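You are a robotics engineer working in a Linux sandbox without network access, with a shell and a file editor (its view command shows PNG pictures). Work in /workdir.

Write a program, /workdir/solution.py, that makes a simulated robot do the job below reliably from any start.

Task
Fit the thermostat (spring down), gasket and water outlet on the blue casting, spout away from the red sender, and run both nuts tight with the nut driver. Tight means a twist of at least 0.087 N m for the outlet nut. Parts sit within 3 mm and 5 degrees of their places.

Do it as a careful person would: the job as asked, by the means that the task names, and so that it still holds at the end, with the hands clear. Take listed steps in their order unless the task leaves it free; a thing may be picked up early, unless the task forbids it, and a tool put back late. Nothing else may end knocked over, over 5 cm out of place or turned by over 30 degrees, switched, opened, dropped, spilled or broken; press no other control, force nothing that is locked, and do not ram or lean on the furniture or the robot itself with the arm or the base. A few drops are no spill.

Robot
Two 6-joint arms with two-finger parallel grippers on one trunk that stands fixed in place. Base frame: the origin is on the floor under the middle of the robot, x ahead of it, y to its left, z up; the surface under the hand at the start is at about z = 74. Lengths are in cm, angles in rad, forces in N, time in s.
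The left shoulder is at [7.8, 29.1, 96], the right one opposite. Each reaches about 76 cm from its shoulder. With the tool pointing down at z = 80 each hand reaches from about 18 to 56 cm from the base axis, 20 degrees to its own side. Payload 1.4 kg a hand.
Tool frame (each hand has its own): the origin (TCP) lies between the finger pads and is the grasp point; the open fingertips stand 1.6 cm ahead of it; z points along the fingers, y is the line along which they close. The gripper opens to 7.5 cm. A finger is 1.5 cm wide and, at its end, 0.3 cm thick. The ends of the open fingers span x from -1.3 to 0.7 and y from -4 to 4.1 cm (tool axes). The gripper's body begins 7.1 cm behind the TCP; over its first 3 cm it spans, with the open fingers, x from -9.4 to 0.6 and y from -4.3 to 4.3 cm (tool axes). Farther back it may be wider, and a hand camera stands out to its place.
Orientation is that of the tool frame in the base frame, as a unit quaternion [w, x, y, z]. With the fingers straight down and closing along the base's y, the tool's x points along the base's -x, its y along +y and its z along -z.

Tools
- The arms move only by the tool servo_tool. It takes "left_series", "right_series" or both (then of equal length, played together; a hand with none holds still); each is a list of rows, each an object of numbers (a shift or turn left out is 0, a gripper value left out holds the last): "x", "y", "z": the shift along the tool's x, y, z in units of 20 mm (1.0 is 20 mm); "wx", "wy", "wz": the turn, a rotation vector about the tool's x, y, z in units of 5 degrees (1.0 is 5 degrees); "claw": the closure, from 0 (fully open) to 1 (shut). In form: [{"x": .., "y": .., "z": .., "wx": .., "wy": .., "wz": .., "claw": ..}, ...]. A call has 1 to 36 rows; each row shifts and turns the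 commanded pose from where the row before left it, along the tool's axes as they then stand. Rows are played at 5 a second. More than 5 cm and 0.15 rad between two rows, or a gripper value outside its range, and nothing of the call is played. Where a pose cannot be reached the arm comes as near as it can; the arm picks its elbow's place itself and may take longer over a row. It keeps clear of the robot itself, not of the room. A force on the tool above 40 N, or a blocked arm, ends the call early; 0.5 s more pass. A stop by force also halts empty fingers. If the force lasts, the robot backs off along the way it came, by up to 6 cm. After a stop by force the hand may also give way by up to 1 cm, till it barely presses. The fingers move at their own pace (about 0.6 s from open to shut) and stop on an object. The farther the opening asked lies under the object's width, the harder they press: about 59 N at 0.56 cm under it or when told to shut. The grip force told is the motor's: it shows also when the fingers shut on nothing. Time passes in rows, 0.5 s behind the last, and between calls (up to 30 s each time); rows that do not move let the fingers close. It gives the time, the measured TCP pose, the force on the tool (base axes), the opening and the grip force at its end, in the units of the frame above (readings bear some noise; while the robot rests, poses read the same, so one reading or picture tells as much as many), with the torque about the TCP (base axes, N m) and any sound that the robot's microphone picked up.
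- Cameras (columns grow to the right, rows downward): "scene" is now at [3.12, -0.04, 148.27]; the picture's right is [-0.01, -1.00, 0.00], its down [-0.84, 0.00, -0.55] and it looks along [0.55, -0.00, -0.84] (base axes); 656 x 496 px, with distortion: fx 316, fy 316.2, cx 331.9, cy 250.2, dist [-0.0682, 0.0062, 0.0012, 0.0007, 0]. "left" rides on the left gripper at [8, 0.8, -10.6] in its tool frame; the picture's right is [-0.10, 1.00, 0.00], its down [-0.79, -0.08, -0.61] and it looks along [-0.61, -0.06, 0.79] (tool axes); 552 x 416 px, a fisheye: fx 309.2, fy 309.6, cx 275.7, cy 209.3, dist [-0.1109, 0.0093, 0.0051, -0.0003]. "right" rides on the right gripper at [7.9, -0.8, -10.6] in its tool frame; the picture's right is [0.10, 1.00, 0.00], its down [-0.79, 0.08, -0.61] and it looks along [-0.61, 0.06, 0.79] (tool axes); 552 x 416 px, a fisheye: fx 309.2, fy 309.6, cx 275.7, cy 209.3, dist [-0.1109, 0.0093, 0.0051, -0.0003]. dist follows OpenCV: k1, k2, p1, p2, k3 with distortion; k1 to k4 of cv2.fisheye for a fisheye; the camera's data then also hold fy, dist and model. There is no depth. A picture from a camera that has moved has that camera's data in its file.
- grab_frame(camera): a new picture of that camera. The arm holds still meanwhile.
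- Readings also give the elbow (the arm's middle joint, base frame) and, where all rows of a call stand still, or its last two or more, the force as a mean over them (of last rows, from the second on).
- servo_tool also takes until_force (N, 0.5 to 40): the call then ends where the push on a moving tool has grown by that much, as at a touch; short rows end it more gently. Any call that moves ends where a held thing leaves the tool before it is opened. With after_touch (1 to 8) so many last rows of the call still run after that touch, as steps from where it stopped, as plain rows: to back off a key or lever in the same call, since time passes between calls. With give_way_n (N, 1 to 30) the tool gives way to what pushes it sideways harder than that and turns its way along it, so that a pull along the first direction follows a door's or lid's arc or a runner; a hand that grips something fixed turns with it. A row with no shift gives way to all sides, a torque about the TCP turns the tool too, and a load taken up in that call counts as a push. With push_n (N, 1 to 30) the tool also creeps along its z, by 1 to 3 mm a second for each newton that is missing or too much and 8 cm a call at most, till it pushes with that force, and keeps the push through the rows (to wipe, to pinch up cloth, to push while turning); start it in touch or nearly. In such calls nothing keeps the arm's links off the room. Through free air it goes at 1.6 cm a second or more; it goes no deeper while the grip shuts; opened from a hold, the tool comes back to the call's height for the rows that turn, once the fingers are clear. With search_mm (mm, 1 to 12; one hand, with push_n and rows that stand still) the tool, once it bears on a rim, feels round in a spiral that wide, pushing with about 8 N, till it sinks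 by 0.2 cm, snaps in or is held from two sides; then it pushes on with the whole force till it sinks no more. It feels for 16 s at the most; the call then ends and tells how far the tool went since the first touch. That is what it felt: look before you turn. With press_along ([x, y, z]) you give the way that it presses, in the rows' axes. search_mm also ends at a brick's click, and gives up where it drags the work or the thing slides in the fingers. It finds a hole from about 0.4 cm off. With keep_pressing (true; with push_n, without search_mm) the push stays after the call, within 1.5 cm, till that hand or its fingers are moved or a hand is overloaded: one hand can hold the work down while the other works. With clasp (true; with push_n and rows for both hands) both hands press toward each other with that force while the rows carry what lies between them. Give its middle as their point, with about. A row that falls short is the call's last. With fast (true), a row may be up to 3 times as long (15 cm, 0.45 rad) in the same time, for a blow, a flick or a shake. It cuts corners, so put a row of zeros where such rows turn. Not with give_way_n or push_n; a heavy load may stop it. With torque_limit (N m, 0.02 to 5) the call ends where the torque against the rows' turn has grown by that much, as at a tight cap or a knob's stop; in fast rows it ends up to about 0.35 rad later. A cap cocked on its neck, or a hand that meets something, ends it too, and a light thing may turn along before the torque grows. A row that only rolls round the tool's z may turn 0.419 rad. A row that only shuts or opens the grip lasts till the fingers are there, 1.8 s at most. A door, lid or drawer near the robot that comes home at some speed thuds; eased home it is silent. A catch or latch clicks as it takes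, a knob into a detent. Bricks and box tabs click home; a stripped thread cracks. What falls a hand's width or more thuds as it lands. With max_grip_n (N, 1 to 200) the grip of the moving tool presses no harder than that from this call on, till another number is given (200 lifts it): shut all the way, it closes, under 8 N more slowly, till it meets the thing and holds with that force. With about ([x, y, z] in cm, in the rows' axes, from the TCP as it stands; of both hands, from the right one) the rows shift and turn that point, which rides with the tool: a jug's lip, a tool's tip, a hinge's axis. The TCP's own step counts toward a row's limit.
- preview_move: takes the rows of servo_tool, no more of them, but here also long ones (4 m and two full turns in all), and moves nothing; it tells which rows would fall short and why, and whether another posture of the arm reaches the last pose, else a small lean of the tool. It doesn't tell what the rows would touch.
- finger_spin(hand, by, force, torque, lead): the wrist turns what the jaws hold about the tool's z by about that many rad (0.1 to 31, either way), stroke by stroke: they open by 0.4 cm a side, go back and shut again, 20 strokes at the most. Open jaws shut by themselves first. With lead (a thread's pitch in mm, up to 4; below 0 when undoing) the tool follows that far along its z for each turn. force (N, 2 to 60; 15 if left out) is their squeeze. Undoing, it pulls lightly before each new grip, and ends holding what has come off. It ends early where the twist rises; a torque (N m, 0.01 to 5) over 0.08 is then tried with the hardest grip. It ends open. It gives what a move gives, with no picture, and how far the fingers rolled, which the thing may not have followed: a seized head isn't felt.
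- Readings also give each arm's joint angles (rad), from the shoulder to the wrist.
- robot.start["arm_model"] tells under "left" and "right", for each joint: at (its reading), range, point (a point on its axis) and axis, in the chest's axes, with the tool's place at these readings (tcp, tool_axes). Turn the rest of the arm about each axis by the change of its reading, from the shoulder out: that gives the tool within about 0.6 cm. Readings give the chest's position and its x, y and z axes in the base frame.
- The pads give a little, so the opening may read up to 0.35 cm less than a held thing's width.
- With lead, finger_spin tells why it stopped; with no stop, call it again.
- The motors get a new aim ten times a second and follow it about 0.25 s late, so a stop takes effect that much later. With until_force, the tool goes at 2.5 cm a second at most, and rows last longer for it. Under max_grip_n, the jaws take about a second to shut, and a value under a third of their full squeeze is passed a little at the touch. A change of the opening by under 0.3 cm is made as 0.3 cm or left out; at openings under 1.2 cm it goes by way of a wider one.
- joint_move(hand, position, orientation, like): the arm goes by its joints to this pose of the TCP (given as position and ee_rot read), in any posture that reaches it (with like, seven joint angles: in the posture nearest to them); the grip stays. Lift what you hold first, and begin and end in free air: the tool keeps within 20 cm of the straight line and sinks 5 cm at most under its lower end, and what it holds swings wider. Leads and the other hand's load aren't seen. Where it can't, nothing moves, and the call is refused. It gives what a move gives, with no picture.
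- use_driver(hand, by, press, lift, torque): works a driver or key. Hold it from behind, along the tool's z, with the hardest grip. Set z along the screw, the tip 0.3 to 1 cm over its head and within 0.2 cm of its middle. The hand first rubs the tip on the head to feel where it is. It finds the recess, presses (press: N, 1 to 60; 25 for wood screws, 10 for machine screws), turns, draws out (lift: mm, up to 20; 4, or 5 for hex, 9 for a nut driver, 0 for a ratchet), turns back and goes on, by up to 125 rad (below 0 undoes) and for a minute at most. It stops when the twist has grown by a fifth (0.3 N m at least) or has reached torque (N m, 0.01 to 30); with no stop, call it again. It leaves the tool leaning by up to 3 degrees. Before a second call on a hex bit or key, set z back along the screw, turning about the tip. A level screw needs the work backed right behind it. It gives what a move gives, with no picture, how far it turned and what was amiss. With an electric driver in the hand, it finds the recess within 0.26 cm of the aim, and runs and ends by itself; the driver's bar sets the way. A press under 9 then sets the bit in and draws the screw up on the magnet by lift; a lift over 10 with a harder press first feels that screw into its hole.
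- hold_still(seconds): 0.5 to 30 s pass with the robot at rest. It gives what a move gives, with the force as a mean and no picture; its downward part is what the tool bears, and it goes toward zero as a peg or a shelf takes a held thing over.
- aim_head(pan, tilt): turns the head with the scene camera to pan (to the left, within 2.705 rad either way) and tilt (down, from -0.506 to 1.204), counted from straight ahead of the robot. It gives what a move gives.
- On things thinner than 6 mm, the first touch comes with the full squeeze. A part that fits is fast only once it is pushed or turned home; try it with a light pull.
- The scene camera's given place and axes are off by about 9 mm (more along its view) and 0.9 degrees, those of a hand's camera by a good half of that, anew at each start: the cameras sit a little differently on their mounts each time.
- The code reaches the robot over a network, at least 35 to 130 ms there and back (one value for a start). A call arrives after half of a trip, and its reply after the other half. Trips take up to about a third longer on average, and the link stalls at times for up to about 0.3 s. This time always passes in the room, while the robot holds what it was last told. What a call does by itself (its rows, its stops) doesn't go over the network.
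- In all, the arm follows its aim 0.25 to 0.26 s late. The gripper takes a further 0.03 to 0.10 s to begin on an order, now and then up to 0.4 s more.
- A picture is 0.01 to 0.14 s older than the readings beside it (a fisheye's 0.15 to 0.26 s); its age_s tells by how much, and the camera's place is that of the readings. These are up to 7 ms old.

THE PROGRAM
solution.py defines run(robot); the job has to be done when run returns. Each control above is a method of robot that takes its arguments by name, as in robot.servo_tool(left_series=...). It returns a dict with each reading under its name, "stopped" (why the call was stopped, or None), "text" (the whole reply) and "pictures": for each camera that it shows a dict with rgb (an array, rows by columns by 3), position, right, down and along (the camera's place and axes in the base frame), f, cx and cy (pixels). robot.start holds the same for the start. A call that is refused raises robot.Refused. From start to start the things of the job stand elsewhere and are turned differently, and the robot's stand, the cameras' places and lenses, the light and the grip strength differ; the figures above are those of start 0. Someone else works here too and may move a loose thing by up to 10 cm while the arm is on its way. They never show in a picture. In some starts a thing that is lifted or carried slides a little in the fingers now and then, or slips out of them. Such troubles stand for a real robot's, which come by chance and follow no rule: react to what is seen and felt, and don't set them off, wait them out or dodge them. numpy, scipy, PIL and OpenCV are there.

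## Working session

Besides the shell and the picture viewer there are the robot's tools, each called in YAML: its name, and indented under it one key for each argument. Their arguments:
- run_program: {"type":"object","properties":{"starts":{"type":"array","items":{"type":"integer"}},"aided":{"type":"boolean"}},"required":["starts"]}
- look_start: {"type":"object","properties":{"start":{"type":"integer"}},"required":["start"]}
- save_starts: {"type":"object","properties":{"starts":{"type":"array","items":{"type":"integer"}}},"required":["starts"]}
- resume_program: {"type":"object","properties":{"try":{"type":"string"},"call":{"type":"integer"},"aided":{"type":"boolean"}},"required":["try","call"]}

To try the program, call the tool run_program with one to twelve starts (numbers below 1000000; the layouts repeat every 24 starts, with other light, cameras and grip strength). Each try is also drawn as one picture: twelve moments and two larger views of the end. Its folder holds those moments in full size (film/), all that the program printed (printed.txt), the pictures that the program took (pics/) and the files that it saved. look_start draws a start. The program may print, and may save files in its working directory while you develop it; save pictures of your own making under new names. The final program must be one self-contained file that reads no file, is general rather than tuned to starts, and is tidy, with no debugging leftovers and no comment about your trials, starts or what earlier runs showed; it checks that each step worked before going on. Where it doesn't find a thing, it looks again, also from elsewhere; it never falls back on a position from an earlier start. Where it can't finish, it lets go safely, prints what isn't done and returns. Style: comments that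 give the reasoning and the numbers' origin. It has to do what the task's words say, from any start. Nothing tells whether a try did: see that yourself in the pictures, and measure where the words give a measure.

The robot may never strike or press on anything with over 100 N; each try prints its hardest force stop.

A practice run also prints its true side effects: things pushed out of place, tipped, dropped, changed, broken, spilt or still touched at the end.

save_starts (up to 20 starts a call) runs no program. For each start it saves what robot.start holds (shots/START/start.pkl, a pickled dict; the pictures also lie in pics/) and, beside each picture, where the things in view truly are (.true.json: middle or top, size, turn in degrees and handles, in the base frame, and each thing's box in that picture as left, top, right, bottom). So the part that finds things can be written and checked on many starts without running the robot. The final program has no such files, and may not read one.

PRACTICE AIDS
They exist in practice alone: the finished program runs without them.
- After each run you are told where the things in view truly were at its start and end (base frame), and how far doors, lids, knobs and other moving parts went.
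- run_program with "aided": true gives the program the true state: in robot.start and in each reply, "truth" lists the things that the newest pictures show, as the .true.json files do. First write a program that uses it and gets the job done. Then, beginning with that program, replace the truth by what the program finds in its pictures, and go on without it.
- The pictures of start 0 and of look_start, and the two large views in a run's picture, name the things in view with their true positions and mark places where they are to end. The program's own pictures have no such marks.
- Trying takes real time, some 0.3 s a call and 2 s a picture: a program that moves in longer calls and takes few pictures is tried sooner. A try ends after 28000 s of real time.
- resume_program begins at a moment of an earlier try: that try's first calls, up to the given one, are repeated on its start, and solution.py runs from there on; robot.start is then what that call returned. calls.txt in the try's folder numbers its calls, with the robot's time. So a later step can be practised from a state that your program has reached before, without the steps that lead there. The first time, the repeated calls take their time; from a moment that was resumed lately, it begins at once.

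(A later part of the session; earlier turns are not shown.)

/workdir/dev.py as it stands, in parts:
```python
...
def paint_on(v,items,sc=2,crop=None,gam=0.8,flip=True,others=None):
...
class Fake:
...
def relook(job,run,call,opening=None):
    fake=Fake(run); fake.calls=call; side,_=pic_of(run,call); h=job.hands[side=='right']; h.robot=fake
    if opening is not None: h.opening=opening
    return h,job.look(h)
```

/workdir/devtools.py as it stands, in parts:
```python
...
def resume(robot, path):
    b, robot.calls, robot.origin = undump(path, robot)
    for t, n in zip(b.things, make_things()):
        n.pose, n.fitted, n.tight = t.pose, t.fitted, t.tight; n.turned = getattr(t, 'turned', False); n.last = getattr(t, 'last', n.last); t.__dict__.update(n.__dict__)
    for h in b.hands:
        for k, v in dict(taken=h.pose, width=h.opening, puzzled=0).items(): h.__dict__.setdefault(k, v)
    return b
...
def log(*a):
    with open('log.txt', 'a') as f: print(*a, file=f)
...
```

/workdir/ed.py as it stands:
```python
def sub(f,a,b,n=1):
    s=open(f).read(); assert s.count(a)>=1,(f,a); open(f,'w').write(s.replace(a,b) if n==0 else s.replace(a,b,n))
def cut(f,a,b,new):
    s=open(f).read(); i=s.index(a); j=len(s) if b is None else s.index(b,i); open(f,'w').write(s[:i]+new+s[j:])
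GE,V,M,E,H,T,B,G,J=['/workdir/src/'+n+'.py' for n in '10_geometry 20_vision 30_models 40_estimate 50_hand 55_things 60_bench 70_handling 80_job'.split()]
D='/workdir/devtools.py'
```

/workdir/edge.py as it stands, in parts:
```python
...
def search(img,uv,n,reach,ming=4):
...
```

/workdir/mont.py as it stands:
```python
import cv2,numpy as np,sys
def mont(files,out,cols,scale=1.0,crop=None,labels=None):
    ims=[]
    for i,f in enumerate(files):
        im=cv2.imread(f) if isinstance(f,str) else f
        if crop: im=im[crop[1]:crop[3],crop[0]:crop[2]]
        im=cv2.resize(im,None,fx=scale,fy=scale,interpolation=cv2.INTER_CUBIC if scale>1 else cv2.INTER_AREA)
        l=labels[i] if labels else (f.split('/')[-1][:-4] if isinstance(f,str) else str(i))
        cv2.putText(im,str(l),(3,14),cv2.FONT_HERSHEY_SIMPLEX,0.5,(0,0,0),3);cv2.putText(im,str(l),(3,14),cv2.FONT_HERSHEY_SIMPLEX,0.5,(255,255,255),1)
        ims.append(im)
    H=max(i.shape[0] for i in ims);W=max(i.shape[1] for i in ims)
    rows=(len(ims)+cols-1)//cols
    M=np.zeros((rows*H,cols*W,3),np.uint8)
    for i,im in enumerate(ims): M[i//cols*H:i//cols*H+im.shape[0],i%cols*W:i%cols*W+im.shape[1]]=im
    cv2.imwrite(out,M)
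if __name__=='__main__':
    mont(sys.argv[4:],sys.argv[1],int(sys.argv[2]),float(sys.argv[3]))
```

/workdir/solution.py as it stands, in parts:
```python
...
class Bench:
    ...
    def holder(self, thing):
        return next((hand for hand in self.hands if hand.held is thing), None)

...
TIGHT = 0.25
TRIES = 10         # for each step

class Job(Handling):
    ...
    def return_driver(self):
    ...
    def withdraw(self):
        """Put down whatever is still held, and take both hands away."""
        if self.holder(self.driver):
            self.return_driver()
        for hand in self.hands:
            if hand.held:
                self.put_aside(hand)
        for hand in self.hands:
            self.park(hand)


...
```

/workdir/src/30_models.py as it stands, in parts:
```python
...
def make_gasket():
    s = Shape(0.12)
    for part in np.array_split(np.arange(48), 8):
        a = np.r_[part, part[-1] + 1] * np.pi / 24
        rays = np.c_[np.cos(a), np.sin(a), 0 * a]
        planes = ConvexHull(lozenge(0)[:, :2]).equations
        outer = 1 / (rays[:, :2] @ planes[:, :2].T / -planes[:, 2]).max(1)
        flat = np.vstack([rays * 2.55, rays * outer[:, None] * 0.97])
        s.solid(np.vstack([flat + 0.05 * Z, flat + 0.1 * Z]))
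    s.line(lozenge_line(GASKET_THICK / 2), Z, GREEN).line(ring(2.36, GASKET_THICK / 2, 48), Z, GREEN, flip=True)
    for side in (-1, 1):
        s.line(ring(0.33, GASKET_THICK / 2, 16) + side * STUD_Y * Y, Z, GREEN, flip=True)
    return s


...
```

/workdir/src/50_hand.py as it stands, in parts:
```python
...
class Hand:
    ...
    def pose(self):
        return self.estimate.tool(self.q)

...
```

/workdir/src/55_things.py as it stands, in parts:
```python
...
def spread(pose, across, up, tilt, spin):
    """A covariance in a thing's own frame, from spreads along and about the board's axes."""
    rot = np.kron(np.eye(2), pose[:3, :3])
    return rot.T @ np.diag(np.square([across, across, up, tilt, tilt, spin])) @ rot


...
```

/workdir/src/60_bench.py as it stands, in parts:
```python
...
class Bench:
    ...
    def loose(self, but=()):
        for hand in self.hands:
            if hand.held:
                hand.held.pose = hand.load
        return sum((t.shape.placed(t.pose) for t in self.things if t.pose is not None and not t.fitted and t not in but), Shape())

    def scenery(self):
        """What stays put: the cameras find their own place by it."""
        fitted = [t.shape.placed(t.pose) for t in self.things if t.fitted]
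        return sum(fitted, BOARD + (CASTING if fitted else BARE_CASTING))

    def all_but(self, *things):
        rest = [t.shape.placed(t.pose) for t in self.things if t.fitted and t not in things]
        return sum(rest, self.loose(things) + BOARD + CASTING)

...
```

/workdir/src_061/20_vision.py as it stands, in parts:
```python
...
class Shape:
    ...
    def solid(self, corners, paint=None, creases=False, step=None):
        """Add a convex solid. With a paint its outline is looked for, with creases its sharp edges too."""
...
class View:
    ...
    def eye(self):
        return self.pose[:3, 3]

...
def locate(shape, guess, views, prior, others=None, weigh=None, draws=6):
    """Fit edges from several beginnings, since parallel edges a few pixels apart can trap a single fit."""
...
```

```bash
cd /workdir; for s in $(seq 112 123); do echo "--- $s"; grep "FAIL\|drive \|POOR\|FIND\|hook_in False\|pick .* False\|Traceback\|STOP \[" runs/066_start$s/log.txt | cut -c1-190; done
```

```text
--- 112
[49]   POOR LOOK left 0.56 611
[51]   POOR LOOK left 0.56 509
[275]  drive 73 [0.08 0.11 0.1  0.06 0.06 0.12 0.02 0.07 0.09 0.07 0.2  0.44] open 2.71 2.73 2.73
[377]  drive 73 [0.08 0.05 0.07 0.09 0.05 0.03 0.08 0.03 0.08 0.07 0.1  0.35] open 2.71 2.73 2.73
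--- 113
[51]   POOR LOOK left 0.58 639
[53]   POOR LOOK left 0.58 536
[70]   POOR LOOK left 0.60 592
[75]  plan outlet right pen 0.0 lean 30 q [  4.  55. -21. -53.  26.  55.] -> [ 32.  16.  53. -91.  24.  48.] STOP [-20.  -8.  -7.] y-105 t0.0
[78]  plan outlet right pen 0.0 lean 30 q [  4.  55. -21. -53.  25.  56.] -> [ 32.  16.  53. -91.  24.  48.] STOP [-20.  -8.  -7.] y-105 t0.0
[310]  drive 73 [0.11 0.04 0.09 0.06 0.11 0.08 0.07 0.06 0.07 0.05 0.08 0.39] open 2.7 2.72 2.73
[412]  drive 73 [0.09 0.1  0.12 0.08 0.08 0.08 0.08 0.07 0.06 0.11 0.13 0.46] open 2.7 2.73 2.74
  FAIL the nut driver has slid in the fingers
--- 114
[50]   POOR LOOK left 0.60 540
[52]   POOR LOOK left 0.60 494
[125]  plan nut right pen 3.0 lean 16 q [ 24.  49.  -3. -37. -11.  57.] -> [  34.   26.   60. -128.   10.    6.] STOP [-15.84  -9.84  -6.37] y-45 t30.0
[277]  drive 73 [0.07 0.07 0.03 0.1  0.08 0.07 0.06 0.14 0.04 0.09 0.15 0.36] open 2.68 2.72 2.72
[379]  drive 73 [0.07 0.06 0.11 0.12 0.07 0.13 0.03 0.09 0.04 0.12 0.15 0.46] open 2.72 2.72 2.72
--- 115
[72]  plan outlet right pen 0.0 lean 30 q [ 19.  52. -14. -63. -21. -41.] -> [ 46.  23.  43. -95.  17.  34.] STOP [-20. -10.  -7.] y-120 t0.0
[75]  plan outlet right pen 0.0 lean 31 q [ 20.  52. -14. -61. -23. -42.] -> [ 46.  23.  44. -95.  17.  34.] STOP [-20. -10.  -7.] y-120 t0.0
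[293]  drive 74 [0.09 0.09 0.04 0.04 0.09 0.07 0.02 0.11 0.06 0.12 0.28 0.58] open 2.67 2.73 2.78
  FAIL the left arm was stopped: stopped in row 17 (left hand): the held thing left the tool; the commanded pose is now the measured one
[301]  FIND nut driver
[305]  plan nut driver left pen 3.0 lean 30 q [-20.  30.  28. -86.   7.  12.] -> [-14.  24.  42. -72. -29. -73.] STOP [-16.     4.    -5.36] y0 t90.0
[307]  plan nut driver left pen 3.0 lean 22 q [-19.  33.  20. -74.   4.  11.] -> [-20.  24.  40. -69. -18. -68.] STOP [-16.     4.    -5.36] y0 t90.0
  FAIL the nut driver has slid in the fingers
[332]  plan nut driver left pen 3.0 lean 0 q [-33.  28.  35. -61.   0.  -7.] -> [-33.  32.  28. -58.   0. -57.] STOP [-16.     2.    -5.36] y0 t90.0
[334]  plan nut driver left pen 3.0 lean 0 q [-33.  28.  35. -61.   0.  -7.] -> [-33.  32.  28. -58.   0. -57.] STOP [-16.     2.    -5.36] y0 t90.0
  FAIL the right arm was stopped: stopped in row 6 (right hand): the held thing left the tool; the commanded pose is now the measured one
[414]  FIND nut driver
[426]   POOR LOOK right None
[434]  hook_in False
[563]  drive 74 [0.08 0.08 0.07 0.05 0.06 0.09 0.05 0.1  0.07 0.09 0.28 0.58] open 2.67 2.73 2.75
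--- 116
[97]  plan nut left pen 5.1 lean 16 q [-43.  48.  -3. -57.   8.  39.] -> [-47.  45.   4. -57. -16. -58.] STOP [-16.     0.    -6.49] y165 t90.0
[101]  plan nut left pen 4.7 lean 24 q [-45.  44.   6. -67.  13.  39.] -> [-45.  42.   9. -63. -24. -59.] STOP [-16.     0.    -6.49] y165 t90.0
[122]  plan nut right pen 3.0 lean 40 q [  39.   27.   47. -113.   23.   29.] -> [ 55.  61. -20. -28.  -9.  35.] STOP [-16.    -0.22  -6.37] y180 t30.0
[125]  plan nut right pen 3.0 lean 40 q [  42.   31.   38. -106.   27.   35.] -> [ 59.  60. -19. -31. -12.  46.] STOP [-15.94   1.79  -6.37] y-165 t30.0
[127]  plan nut right pen 3.0 lean 40 q [  46.   35.   29. -100.   29.   38.] -> [ 59.  60. -19. -31. -12.  46.] STOP [-15.94   1.79  -6.37] y-165 t30.0
[129]  plan nut right pen 3.0 lean 40 q [  46.   35.   30. -101.   28.   37.] -> [ 59.  60. -19. -31. -12.  46.] STOP [-15.94   1.79  -6.37] y-165 t30.0
[317]  drive 73 [0.08 0.09 0.11 0.1  0.06 0.08 0.08 0.05 0.08 0.1  0.09 0.35] open 2.7 2.72 2.74
[419]  drive 73 [0.13 0.04 0.11 0.06 0.04 0.06 0.08 0.11 0.02 0.1  0.08 0.34] open 2.7 2.72 2.74
--- 117
[20]  FIND thermostat
[61]   POOR LOOK left 0.58 593
[63]   POOR LOOK left 0.50 532
[80]   POOR LOOK left 0.56 572
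[144]  plan nut left pen 5.1 lean 16 q [-30.  30.  30. -79.   6.  25.] -> [-41.  31.  29. -74. -12. -44.] STOP [-16.     4.    -6.49] y180 t90.0
[146]  plan nut left pen 4.7 lean 16 q [-30.  31.  30. -78.   8.  32.] -> [-41.  31.  29. -74. -12. -44.] STOP [-16.     4.    -6.49] y180 t90.0
[167]  plan nut right pen 3.0 lean 40 q [ 46.  39.  23. -93.  24.  35.] -> [ 64.  60. -18. -34. -20.  71.] STOP [-15.84   1.84  -6.37] y-135 t30.0
[170]  plan nut right pen 3.0 lean 40 q [ 46.  40.  21. -90.  26.  40.] -> [ 64.  60. -19. -34. -20.  71.] STOP [-15.84   1.84  -6.37] y-135 t30.0
[345]  drive 74 [0.09 0.07 0.1  0.1  0.03 0.09 0.08 0.05 0.06 0.1  0.28 0.61] open 2.69 2.75 2.82
[447]  drive 73 [0.07 0.06 0.06 0.03 0.09 0.07 0.05 0.05 0.05 0.01 0.08 0.36] open 2.72 2.78 2.85
--- 118
[98]   POOR LOOK right 0.59 511
[259]  drive 73 [0.04 0.07 0.09 0.08 0.08 0.07 0.05 0.05 0.08 0.04 0.12 0.38] open 2.71 2.71 2.71
[361]  drive 73 [0.1  0.07 0.04 0.05 0.06 0.06 0.03 0.09 0.09 0.08 0.2  0.35] open 2.71 2.71 2.71
--- 119
[51]   POOR LOOK left 0.56 494
[74]  plan outlet right pen 0.0 lean 30 q [ 13.  50.  -9. -74.   2.   1.] -> [ 42.  19.  50. -99.  14.  22.] STOP [-20.  -8.  -7.] y-90 t0.0
[77]  plan outlet right pen 0.0 lean 31 q [ 14.  51. -10. -73.   2.   1.] -> [ 42.  19.  50. -98.  14.  22.] STOP [-20.  -8.  -7.] y-90 t0.0
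[125]  plan nut right pen 3.0 lean 8 q [ 39.  45.   3. -57.  -4. -36.] -> [ 49.  43.   7. -60.   2.   9.] STOP [-16.    -2.    -6.56] y60 t0.0
[128]  plan nut right pen 3.0 lean 8 q [ 39.  45.   3. -57.  -4. -37.] -> [ 49.  43.   7. -60.   3.   9.] STOP [-16.    -2.    -6.56] y60 t0.0
[320]  drive 73 [0.09 0.07 0.09 0.08 0.04 0.1  0.07 0.1  0.06 0.06 0.09 0.4 ] open 2.71 2.76 2.78
[424]  drive 74 [0.05 0.11 0.12 0.09 0.13 0.03 0.14 0.05 0.07 0.11 0.29 0.7 ] open 2.74 2.83 2.86
  FAIL the nut driver has slid in the fingers
--- 120
[49]   POOR LOOK left 0.60 628
[51]   POOR LOOK left 0.56 473
[263]  drive 73 [0.11 0.08 0.08 0.08 0.05 0.04 0.11 0.11 0.08 0.09 0.22 0.47] open 2.66 2.74 2.77
[367]  drive 73 [0.06 0.06 0.1  0.06 0.03 0.1  0.06 0.04 0.08 0.07 0.07 0.42] open 2.7 2.7 2.77
--- 121
[79]  plan outlet left pen 3.0 lean 31 q [-19.  55. -25. -59.  12.  79.] -> [-35.  34.  17. -65. -28.  -6.] STOP [-20.   2.  -7.] y-30 t0.0
[82]  plan outlet left pen 3.0 lean 31 q [-19.  55. -24. -60.  12.  78.] -> [-35.  34.  17. -65. -28.  -6.] STOP [-20.   2.  -7.] y-30 t0.0
[153]  plan nut right pen 3.0 lean 40 q [  23.   34.   24.  -52.  -38. -105.] -> [ 42.  59. -17. -27.  -1.   4.] STOP [-16.16 -10.16  -6.37] y135 t30.0
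[158]   POOR LOOK right 0.59 133
[226]  hook_in False
[323]  drive 74 [0.08 0.07 0.12 0.07 0.09 0.09 0.13 0.05 0.07 0.14 0.3  0.68] open 2.7 2.74 2.74
[427]  drive 74 [0.03 0.09 0.09 0.08 0.07 0.08 0.08 0.07 0.07 0.04 0.22 0.45] open 2.7 2.74 2.77
--- 122
[281]  drive 74 [0.06 0.06 0.09 0.11 0.05 0.1  0.11 0.13 0.09 0.15 0.27 0.71] open 2.66 2.7 2.74
[383]  drive 73 [0.07 0.07 0.14 0.07 0.11 0.1  0.07 0.08 0.11 0.09 0.15 0.55] open 2.7 2.7 2.74
--- 123
[71]  plan outlet right pen 0.0 lean 30 q [ 15.  53. -15. -60. -24. -43.] -> [ 38.  19.  50. -93.  17.  35.] STOP [-20. -10.  -7.] y-90 t0.0
[74]  plan outlet right pen 0.0 lean 38 q [ 10.  57. -19. -74. -15. -20.] -> [ 34.  19.  54. -99.  26.  42.] STOP [-20. -10.  -7.] y-105 t0.0
[76]  plan outlet right pen 0.0 lean 38 q [ 10.  57. -20. -74. -16. -21.] -> [ 34.  19.  54. -99.  26.  42.] STOP [-20. -10.  -7.] y-105 t0.0
[313]  drive 73 [0.07 0.09 0.08 0.09 0.09 0.09 0.06 0.08 0.08 0.06 0.09 0.34] open 2.66 2.74 2.74
[415]  drive 73 [0.07 0.06 0.04 0.08 0.12 0.07 0.08 0.11 0.13 0.03 0.11 0.37] open 2.7 2.74 2.74
```

View /workdir/runs/066_start115/film.png

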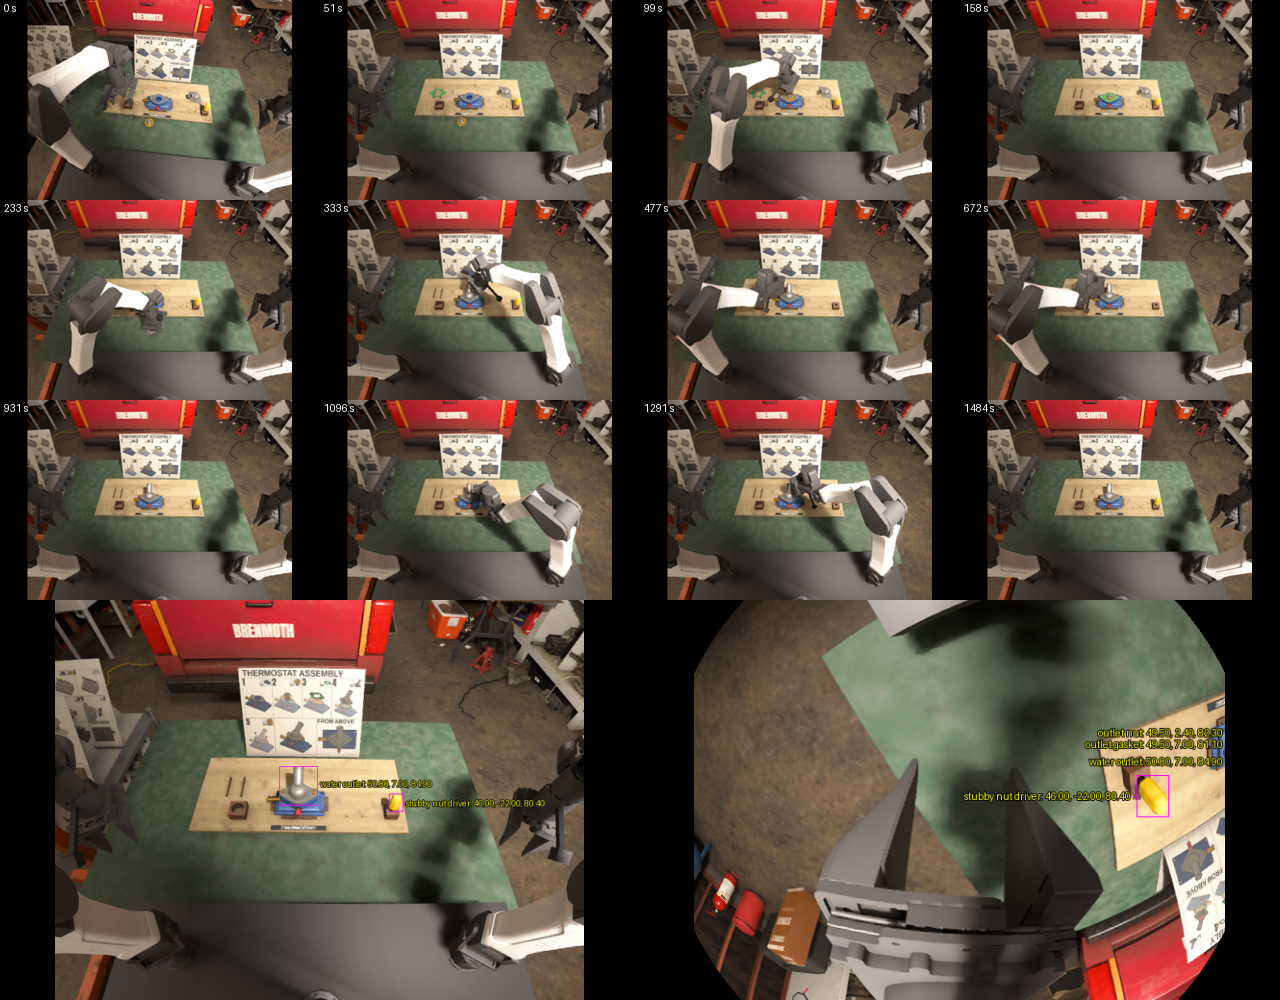

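```bash
cd /workdir && grep -v "TEXT\|look jump" runs/066_start115/log.txt | sed -n '/== 5/,$p' | cut -c1-170 | head -90; ls runs/066_start115 | grep see_
```

```text
== 5 tightening the left nut call 176 t=357 real 966
[176]  plan nut driver left pen 0.0 lean 60 q [-50.  61. -24. -95.  -8.  -3.] -> [-34.  24.  19. -87.  45.  35.] goal
[180]  spot nut driver [ -3.57 -29.05  -5.52] y8 t0.6 
[180]  plan nut driver left pen 0.0 lean 59 q [-52.  61. -24. -96.   0.   2.] -> [-34.  24.  19. -87.  45.  36.] goal
[195]  lifted [ -3.18 -29.1   -0.93] y1 t0.9 F [ 1.  -1.3 -3.5]
[196]   held [ -3.36 -29.17  -1.02] y0 t0.6 m 0.97 0.97 dg [ 0.01 -0.01  0.13] F [ 1.  -1.3 -3.5] 
[196]  pick nut driver True 2.67
[198]   held [0.1  4.83 5.25] y20 t19.6 m 0.92 0.92 dg [ 0.01 -0.01 -0.01] F [0.1 0.3 2.9] 
[200]   held [-0.05  4.85  3.32] y20 t19.9 m 0.89 0.90 dg [-0.01 -0.02 -0.  ] F [-0.4  0.1  2.7] 
[206]   held [0.1  4.53 1.54] y20 t0.8 m 0.85 0.85 dg [0.01 0.   0.  ] F [-5.9  1.1  6.9] 
[206]  hook_in True
[293]  drive 74 [0.09 0.09 0.04 0.04 0.09 0.07 0.02 0.11 0.06 0.12 0.28 0.58] open 2.67 2.73 2.78
[296] STOPPED stopped in row 17 (left hand): the held thing left the tool; the commanded pose is now the measured one
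  FAIL the left arm was stopped: stopped in row 17 (left hand): the held thing left the tool; the commanded pose is now the measured one
[301]  FIND nut driver
[303]  spot nut driver [ 2.19  8.82 -3.85] y84 t89.8 
[305]  spot nut driver [ 2.2   8.73 -3.84] y83 t89.8 
[305]  plan nut driver left pen 3.0 lean 30 q [-20.  30.  28. -86.   7.  12.] -> [-14.  24.  42. -72. -29. -73.] STOP [-16.     4.    -5.36] y0 t90.0
[307]  spot nut driver [ 1.87  8.51 -3.27] y81 t92.3 
[307]  plan nut driver left pen 3.0 lean 22 q [-19.  33.  20. -74.   4.  11.] -> [-20.  24.  40. -69. -18. -68.] STOP [-16.     4.    -5.36] y0 t90.0
[316]  lifted [2.13 8.5  1.27] y82 t92.5 F [ 0.5  0.3 -4.3]
  FAIL the nut driver has slid in the fingers
[317]   held [1.63 8.79 3.94] y83 t112.6 m 0.63 0.92 dg [ 0.12 -2.73  0.42] F [ 0.5  0.3 -4.3] 
[321]   held [-16.03   3.82  -2.24] y48 t89.4 m 0.76 0.82 dg [-0.19  0.04 -0.07] F [-2.3  1.   1.2] 
[323]   held [-15.86   3.76  -4.25] y49 t90.3 m 0.77 0.83 dg [-0.01  0.01 -0.01] F [ 0.3 -0.8  0.4] 
[325]   held [-15.71   3.96  -4.23] y50 t90.2 m 0.74 0.83 dg [ 0.01 -0.    0.01] F [-1.1 -0.6  0. ] 
[332]  spot nut driver [-16.03   4.37  -5.41] y50 t89.9 
[332]  plan nut driver left pen 3.0 lean 0 q [-33.  28.  35. -61.   0.  -7.] -> [-33.  32.  28. -58.   0. -57.] STOP [-16.     2.    -5.36] y0 t90.0
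[334]  spot nut driver [-16.01   4.4   -5.47] y50 t89.6 
[334]  plan nut driver left pen 3.0 lean 0 q [-33.  28.  35. -61.   0.  -7.] -> [-33.  32.  28. -58.   0. -57.] STOP [-16.     2.    -5.36] y0 t90.0
[343]  lifted [-15.87   4.25  -1.11] y50 t89.5 F [ 0.7 -0.9 -3.8]
[344]   held [-15.88   4.15  -1.13] y50 t89.2 m 0.95 0.95 dg [ 0.01  0.08 -0.01] F [ 0.7 -0.9 -3.8] 
[344]  pick nut driver True 3.1
[346]   held [-16.12   1.84  -2.32] y1 t90.0 m 0.92 0.92 dg [ 0.02  0.   -0.  ] F [-3.1  2.4  0.9] 
[348]   held [-16.04   1.76  -4.22] y0 t90.5 m 0.91 0.90 dg [ 0.   -0.01  0.  ] F [-0.1 -0.9  1.5] 
[355]  spot nut driver [-16.22   1.91  -5.4 ] y-1 t90.0 
[355]  plan nut driver left pen 2.0 lean 30 q [ -5.  33.  42. -76. -30.  95.] -> [-52.  55. -18. -96.   2.   2.] goal
[358]  spot nut driver [-16.25   1.81  -5.43] y-2 t90.4 
[358]  plan nut driver left pen 2.0 lean 30 q [ -5.  34.  42. -76. -30.  95.] -> [-52.  55. -18. -96.   3.   2.] goal
[367]  lifted [-16.06   1.86  -1.1 ] y-1 t90.5 F [ 0.4 -0.5 -4.6]
[368]   held [-16.16   1.86  -1.14] y-2 t90.5 m 0.87 0.87 dg [-0.03  0.04  0.  ] F [ 0.4 -0.5 -4.6] 
[368]  pick nut driver True 3.1
[371]   held [ -3.43 -28.62  -0.26] y-139 t14.3 m 0.83 0.83 dg [-0.03  0.01  0.02] F [0.8 1.1 1.4] 
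[373]   held [ -3.33 -29.1   -1.36] y-140 t15.2 m 0.82 0.84 dg [ 0.02 -0.03 -0.  ] F [0.6 0.4 1.3] 
[378]   held [ -3.53 -28.97  -3.94] y-140 t0.6 m 0.89 0.89 dg [ 0.02  0.04 -0.01] F [-3.1  3.3  1.7] 
[378]  hook_in True
[380]   held [ -3.51 -28.95  -5.51] y-140 t0.5 m 0.89 0.90 dg [-0.02 -0.02 -0.01] F [-5.1  5.2  3.9] 
[384]  check nut driver [ -3.49 -28.96  -5.51] y-140 t0.7 m 0.96 
[384]  plan nut driver right pen 0.0 lean 60 q [   1.   20.   53. -129.   34.   26.] -> [ 35.  49. -22. -75.  45.  39.] goal
[387]  spot nut driver [ -3.5  -28.99  -5.47] y-147 t0.1 
[387]  plan nut driver right pen 0.0 lean 60 q [   4.   20.   56. -135.   25.   20.] -> [ 36.  49. -22. -75.  45.  39.] goal
[409] STOPPED stopped in row 6 (right hand): the held thing left the tool; the commanded pose is now the measured one
stopped in row 6 (right hand): the held thing left the tool; the commanded pose is now the measured one
  FAIL the right arm was stopped: stopped in row 6 (right hand): the held thing left the tool; the commanded pose is now the measured one
[414]  FIND nut driver
[416]  spot nut driver None 
[418]  spot nut driver None 
[420]  spot nut driver [-24.65 -31.92  -5.42] y-115 t90.8 
[422]  spot nut driver [-24.65 -31.93  -5.42] y-115 t90.6 
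[422]  plan nut driver right pen 2.0 lean 26 q [ -4.  43.  19. -41.   9. -16.] -> [  13.   12.   64. -144.   -2.    2.] goal
[424]  spot nut driver [-24.59 -31.9   -5.44] y-115 t90.7 
[424]  plan nut driver right pen 2.0 lean 26 q [ -4.  44.  19. -41.   9. -15.] -> [  13.   12.   65. -144.   -2.    3.] goal
[426]   POOR LOOK right None
[433]  lifted [-24.5  -31.93  -0.5 ] y-116 t91.4 F [-3.8  1.2 -0.4]
[434]   held [-24.52 -32.01  -0.52] y-115 t91.6 m 0.92 0.92 dg [ 0.06 -0.03 -0.11] F [-3.8  1.2 -0.4] 
[434]  pick nut driver True 3.1
[434]  hook_in False
[436]   held [ -4.2  -29.     0.02] y-80 t13.9 m 0.88 0.88 dg [ 0.01 -0.    0.01] F [-0.1  0.1  1.7] 
[438]   held [ -3.72 -28.91  -1.5 ] y-80 t12.8 m 0.90 0.90 dg [-0.01 -0.01 -0.  ] F [ 0.1 -0.6  1.5] 
[444]   held [ -3.67 -29.05  -4.08] y-80 t1.4 m 0.83 0.84 dg [ 0.01 -0.01  0.01] F [-2.7  0.5  2.6] 
[444]  hook_in True
[446]   held [ -3.6  -29.03  -5.49] y-80 t0.6 m 0.82 0.80 dg [ 0.   -0.04 -0.01] F [-3.1 -0.5  6.9] 
[450]  check nut driver [ -3.43 -28.99  -5.5 ] y-78 t0.2 m 0.97 
[450]  plan nut driver right pen 0.0 lean 60 q [  23.   20.   52. -128.  -35.  -20.] -> [ 35.  49. -22. -75.  45.  39.] goal
[452]  spot nut driver [ -3.55 -28.95  -5.47] y-87 t0.1 
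[452]  plan nut driver right pen 0.0 lean 60 q [  26.   21.   47. -118.  -43.  -30.] -> [ 36.  49. -22. -75.  45.  39.] goal
[463]  lifted [ -2.97 -28.97  -0.96] y-89 t1.6 F [ 0.2  0.2 -4.2]
[464]   held [ -2.99 -28.91  -1.02] y-88 t1.0 m 0.86 0.86 dg [0.12 0.04 0.03] F [ 0.2  0.2 -4.2] 
[464]  pick nut driver True 2.73
[466]  see_nut [0.  4.6 1.4] y-6 t0.0 
== 6 tightening the right nut call 466 t=1078 real 2948
[468]   held [-0.13 -4.54  5.14] y-39 t18.5 m 0.89 0.90 dg [-0.01  0.02 -0.01] F [-0.7  0.2  2.7] 
[470]   held [ 0.07 -4.65  3.32] y-39 t19.4 m 0.90 0.90 dg [ 0.  0. -0.] F [0.3 0.5 2. ] 
[476]   held [ 0.27 -4.52  1.59] y-39 t1.0 m 0.82 0.83 dg [-0.12 -0.05  0.03] F [-5.4 -4.4  7. ] 
[476]  hook_in True
[563]  drive 74 [0.08 0.08 0.07 0.05 0.06 0.09 0.05 0.1  0.07 0.09 0.28 0.58] open 2.67 2.73 2.75
[567]  lifted [ 0.98 -3.72  3.93] y-22 t3.5 F [ 0.2  0.4 -4.6]
[568]   held [ 0.85 -3.8   3.89] y-22 t2.5 m 0.85 0.86 dg [ 0.03 -0.13  0.09] F [ 0.2  0.4 -4.6] 
[570]  see_nut [ 0.   -4.6   1.31] y-4 t0.0 
== 7 putting the nut driver back call 570 t=1443 real 4084
o_466_see_nut.png
o_570_see_nut.png
```

```bash
cd /workdir && R=runs/066_start117; grep -v "TEXT" $R/log.txt | sed -n '/== 1/,/== 2/p' | cut -c1-170; grep "== \|FIND\|spot thermostat" $R/log.txt | head -12; cat > t_p.py <<'E'
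from dev import *
R='runs/066_start117'
job=resume(Fake(R),R+'/ck_1.pkl')
ims=[]
for call,op in ((58,2.35),(61,2.35),(63,2.35)):
    try: h,v=relook(job,R,call,op)
    except Exception as e: print(call,repr(e)); continue
    print(call,v.fit and v.fit.share)
    ims.append(paint_on(v,[(job.scenery(),np.eye(4))],others=job.loose()))
mont(ims[-2:],'m.png',2,0.8)
E
grep grab_frame $R/calls.txt | awk '$1>50 && $1<70'; python t_p.py
```

```text
== 1 fitting the gasket call 59 t=137 real 338
[59]  plan gasket left pen 0.0 lean 22 q [ -5.  49. -10. -49. -22. -70.] -> [-34.  43. -12. -51. -16. -40.] goal
[61]   POOR LOOK left 0.58 593
[61]  spot gasket [ 6.51 22.09 -4.58] y-0 t0.2 
[61]  plan gasket left pen 0.0 lean 23 q [ -5.  47.  -6. -55. -20. -59.] -> [-35.  43. -11. -55. -13. -29.] goal
[63]   POOR LOOK left 0.50 532
[71]   look jump left [-0.07 -0.25 -0.05] 0.64
[71]   held [ 6.4  22.23 -0.38] y2 t1.5 m 0.86 0.86 dg [-0.13  0.34 -0.07] F [-0.2 -1.7 -2. ] 
[71]  pick gasket True 1.28
[73]   held [-0.01  0.03  3.74] y0 t0.6 m 0.85 0.85 dg [-0.01  0.02 -0.01] F [ 2.5 -3.1  0.3] 
[75]   held [ 0.02 -0.06  2.2 ] y0 t0.2 m 0.81 0.81 dg [ 0.   -0.   -0.01] F [-0.3  0.7  1.2] 
[79]  rubbed 0.2 2 [-0.12  0.06  1.23] y-0 t0.4
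[80]   POOR LOOK left 0.56 572
[80]   held [-0.12  0.04  1.2 ] y0 t0.7 m 0.75 0.80 dg [-0.01  0.02 -0.02] F [-5.4  4.5 -1. ] 
[82]  rubbed 0.08 0.5 [-0.07 -0.02  0.62] y0 t0.2
[86]   look jump left [-0.02  0.01 -0.27] 0.75
[86]  check gasket [-0.03  0.03  0.03] y1 t0.9 m 0.91 
== 2 fitting the outlet call 86 t=190 real 518
[17]  spot thermostat [-14.43   0.88  -4.38] y-2 t0.1 
== 0 fitting the thermostat call 17 t=36 real 120
[20]  spot thermostat None 
[20]  FIND thermostat
[22]  spot thermostat None 
[24]  spot thermostat None 
[27]  spot thermostat [-22.88   6.17  -4.48] y2 t0.5 
[30]  spot thermostat [-22.81   6.03  -4.35] y-4 t0.5 
[32]  spot thermostat [-22.95   6.    -4.28] y-1 t1.0 
== 1 fitting the gasket call 59 t=137 real 338
== 2 fitting the outlet call 86 t=190 real 518
== 3 starting the left nut call 112 t=251 real 639
55 130.7 s grab_frame
59 136.9 s grab_frame
61 141.7 s grab_frame
63 144.7 s grab_frame
58 ValueError('58 is not in list')
61 0.5785926581071265
63 0.5047081238328974
```

View /workdir/m.png

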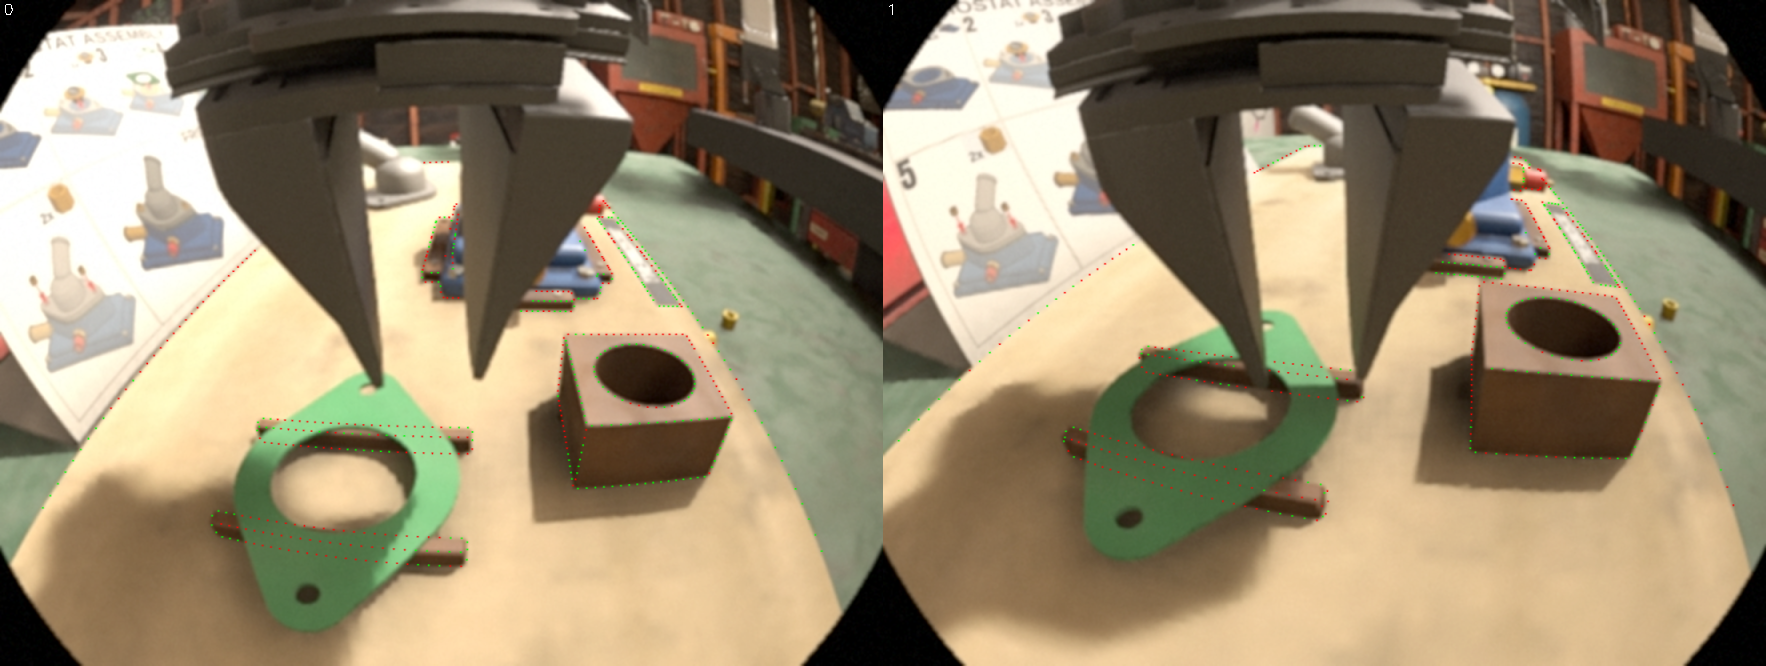

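```bash
cd /workdir && cat > t_p.py <<'E'
from dev import *
import re
for s in (112,113,114,117,119,120):
    R='runs/066_start%d'%s
    job=resume(Fake(R),R+'/ck_1.pkl')
    L=open(R+'/log.txt').read(); c1,c2=[int(re.search(r'== %d .* call (\d+)'%k,L).group(1)) for k in (1,2)]
    calls=[int(l.split()[0]) for l in open(R+'/calls.txt') if 'grab_frame' in l]
    out=[]
    for call in [c for c in calls if c1<c<=c2][:2]:
        h,v=relook(job,R,call,2.35)
        g=job.gasket
        f=locate(g.shape,g.pose,[v],spread(g.pose,.12,.02,.005,.05),job.all_but(g),draws=3)
        out.append('%d share %s gasket m%.2f %s'%(call,v.fit and '%.2f'%v.fit.share,f.merit,f.pose[:3,3].round(2)))
    print(s,*out,sep=' | ')
E
python t_p.py; cat > e1.py <<'E'
from ed import *
sub(M,"s.solid(np.vstack([flat + 0.05 * Z, flat + 0.1 * Z]))","s.solid(np.vstack([flat, flat + 0.08 * Z]))      # its lower half, so as not to hide its own edges")
E
python e1.py; echo; python t_p.py
```

```text
112 | 49 share 0.56 gasket m0.94 [ 6.56 21.96 -4.69] | 51 share 0.56 gasket m0.88 [ 6.57 21.97 -4.68]
113 | 51 share 0.58 gasket m0.91 [ 6.53 21.98 -4.67] | 53 share 0.58 gasket m0.85 [ 6.54 22.01 -4.65]
114 | 50 share 0.60 gasket m0.91 [ 6.54 22.01 -4.67] | 52 share 0.60 gasket m0.86 [ 6.52 21.98 -4.67]
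117 | 61 share 0.58 gasket m0.88 [ 6.54 22.02 -4.67] | 63 share 0.50 gasket m0.80 [ 6.54 22.01 -4.65]
119 | 49 share 0.60 gasket m0.92 [ 6.53 21.99 -4.68] | 51 share 0.56 gasket m0.91 [ 6.53 21.96 -4.67]
120 | 49 share 0.59 gasket m0.95 [ 6.55 21.99 -4.66] | 51 share 0.56 gasket m0.79 [ 6.48 22.11 -4.64]

112 | 49 share 0.68 gasket m0.94 [ 6.56 21.96 -4.69] | 51 share 0.68 gasket m0.89 [ 6.56 21.98 -4.67]
113 | 51 share 0.70 gasket m0.91 [ 6.54 21.99 -4.67] | 53 share 0.71 gasket m0.85 [ 6.54 22.01 -4.65]
114 | 50 share 0.73 gasket m0.91 [ 6.54 22.   -4.67] | 52 share 0.72 gasket m0.86 [ 6.52 21.98 -4.67]
117 | 61 share 0.68 gasket m0.88 [ 6.54 22.01 -4.67] | 63 share 0.54 gasket m0.81 [ 6.53 22.03 -4.65]
119 | 49 share 0.73 gasket m0.92 [ 6.53 21.99 -4.68] | 51 share 0.69 gasket m0.90 [ 6.53 21.97 -4.67]
120 | 49 share 0.70 gasket m0.95 [ 6.56 21.99 -4.65] | 51 share 0.68 gasket m0.79 [ 6.48 22.11 -4.64]
```

```bash
cd /workdir && cat > e1.py <<'E'
from ed import *
sub(J,'''        if self.holder(self.driver):
            self.return_driver()
        for hand in self.hands:''','''        if self.holder(self.driver):
            with suppress(Failed):
                self.return_driver()
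        for hand in self.hands:''')
sub(J,"TRIES = 10         # for each step","TRIES = 16         # for each step; a fallen thing can take three grasps to put right, and each of them can slip")
E
python e1.py && cat src/*.py > solution.py && python -c "import solution; print('ok')" && python -m pyflakes solution.py 2>/dev/null; awk 'length>135' solution.py | wc -l; wc solution.py; cp -r src src_067
```

```text
ok
2
  2061  14207 109666 solution.py
```

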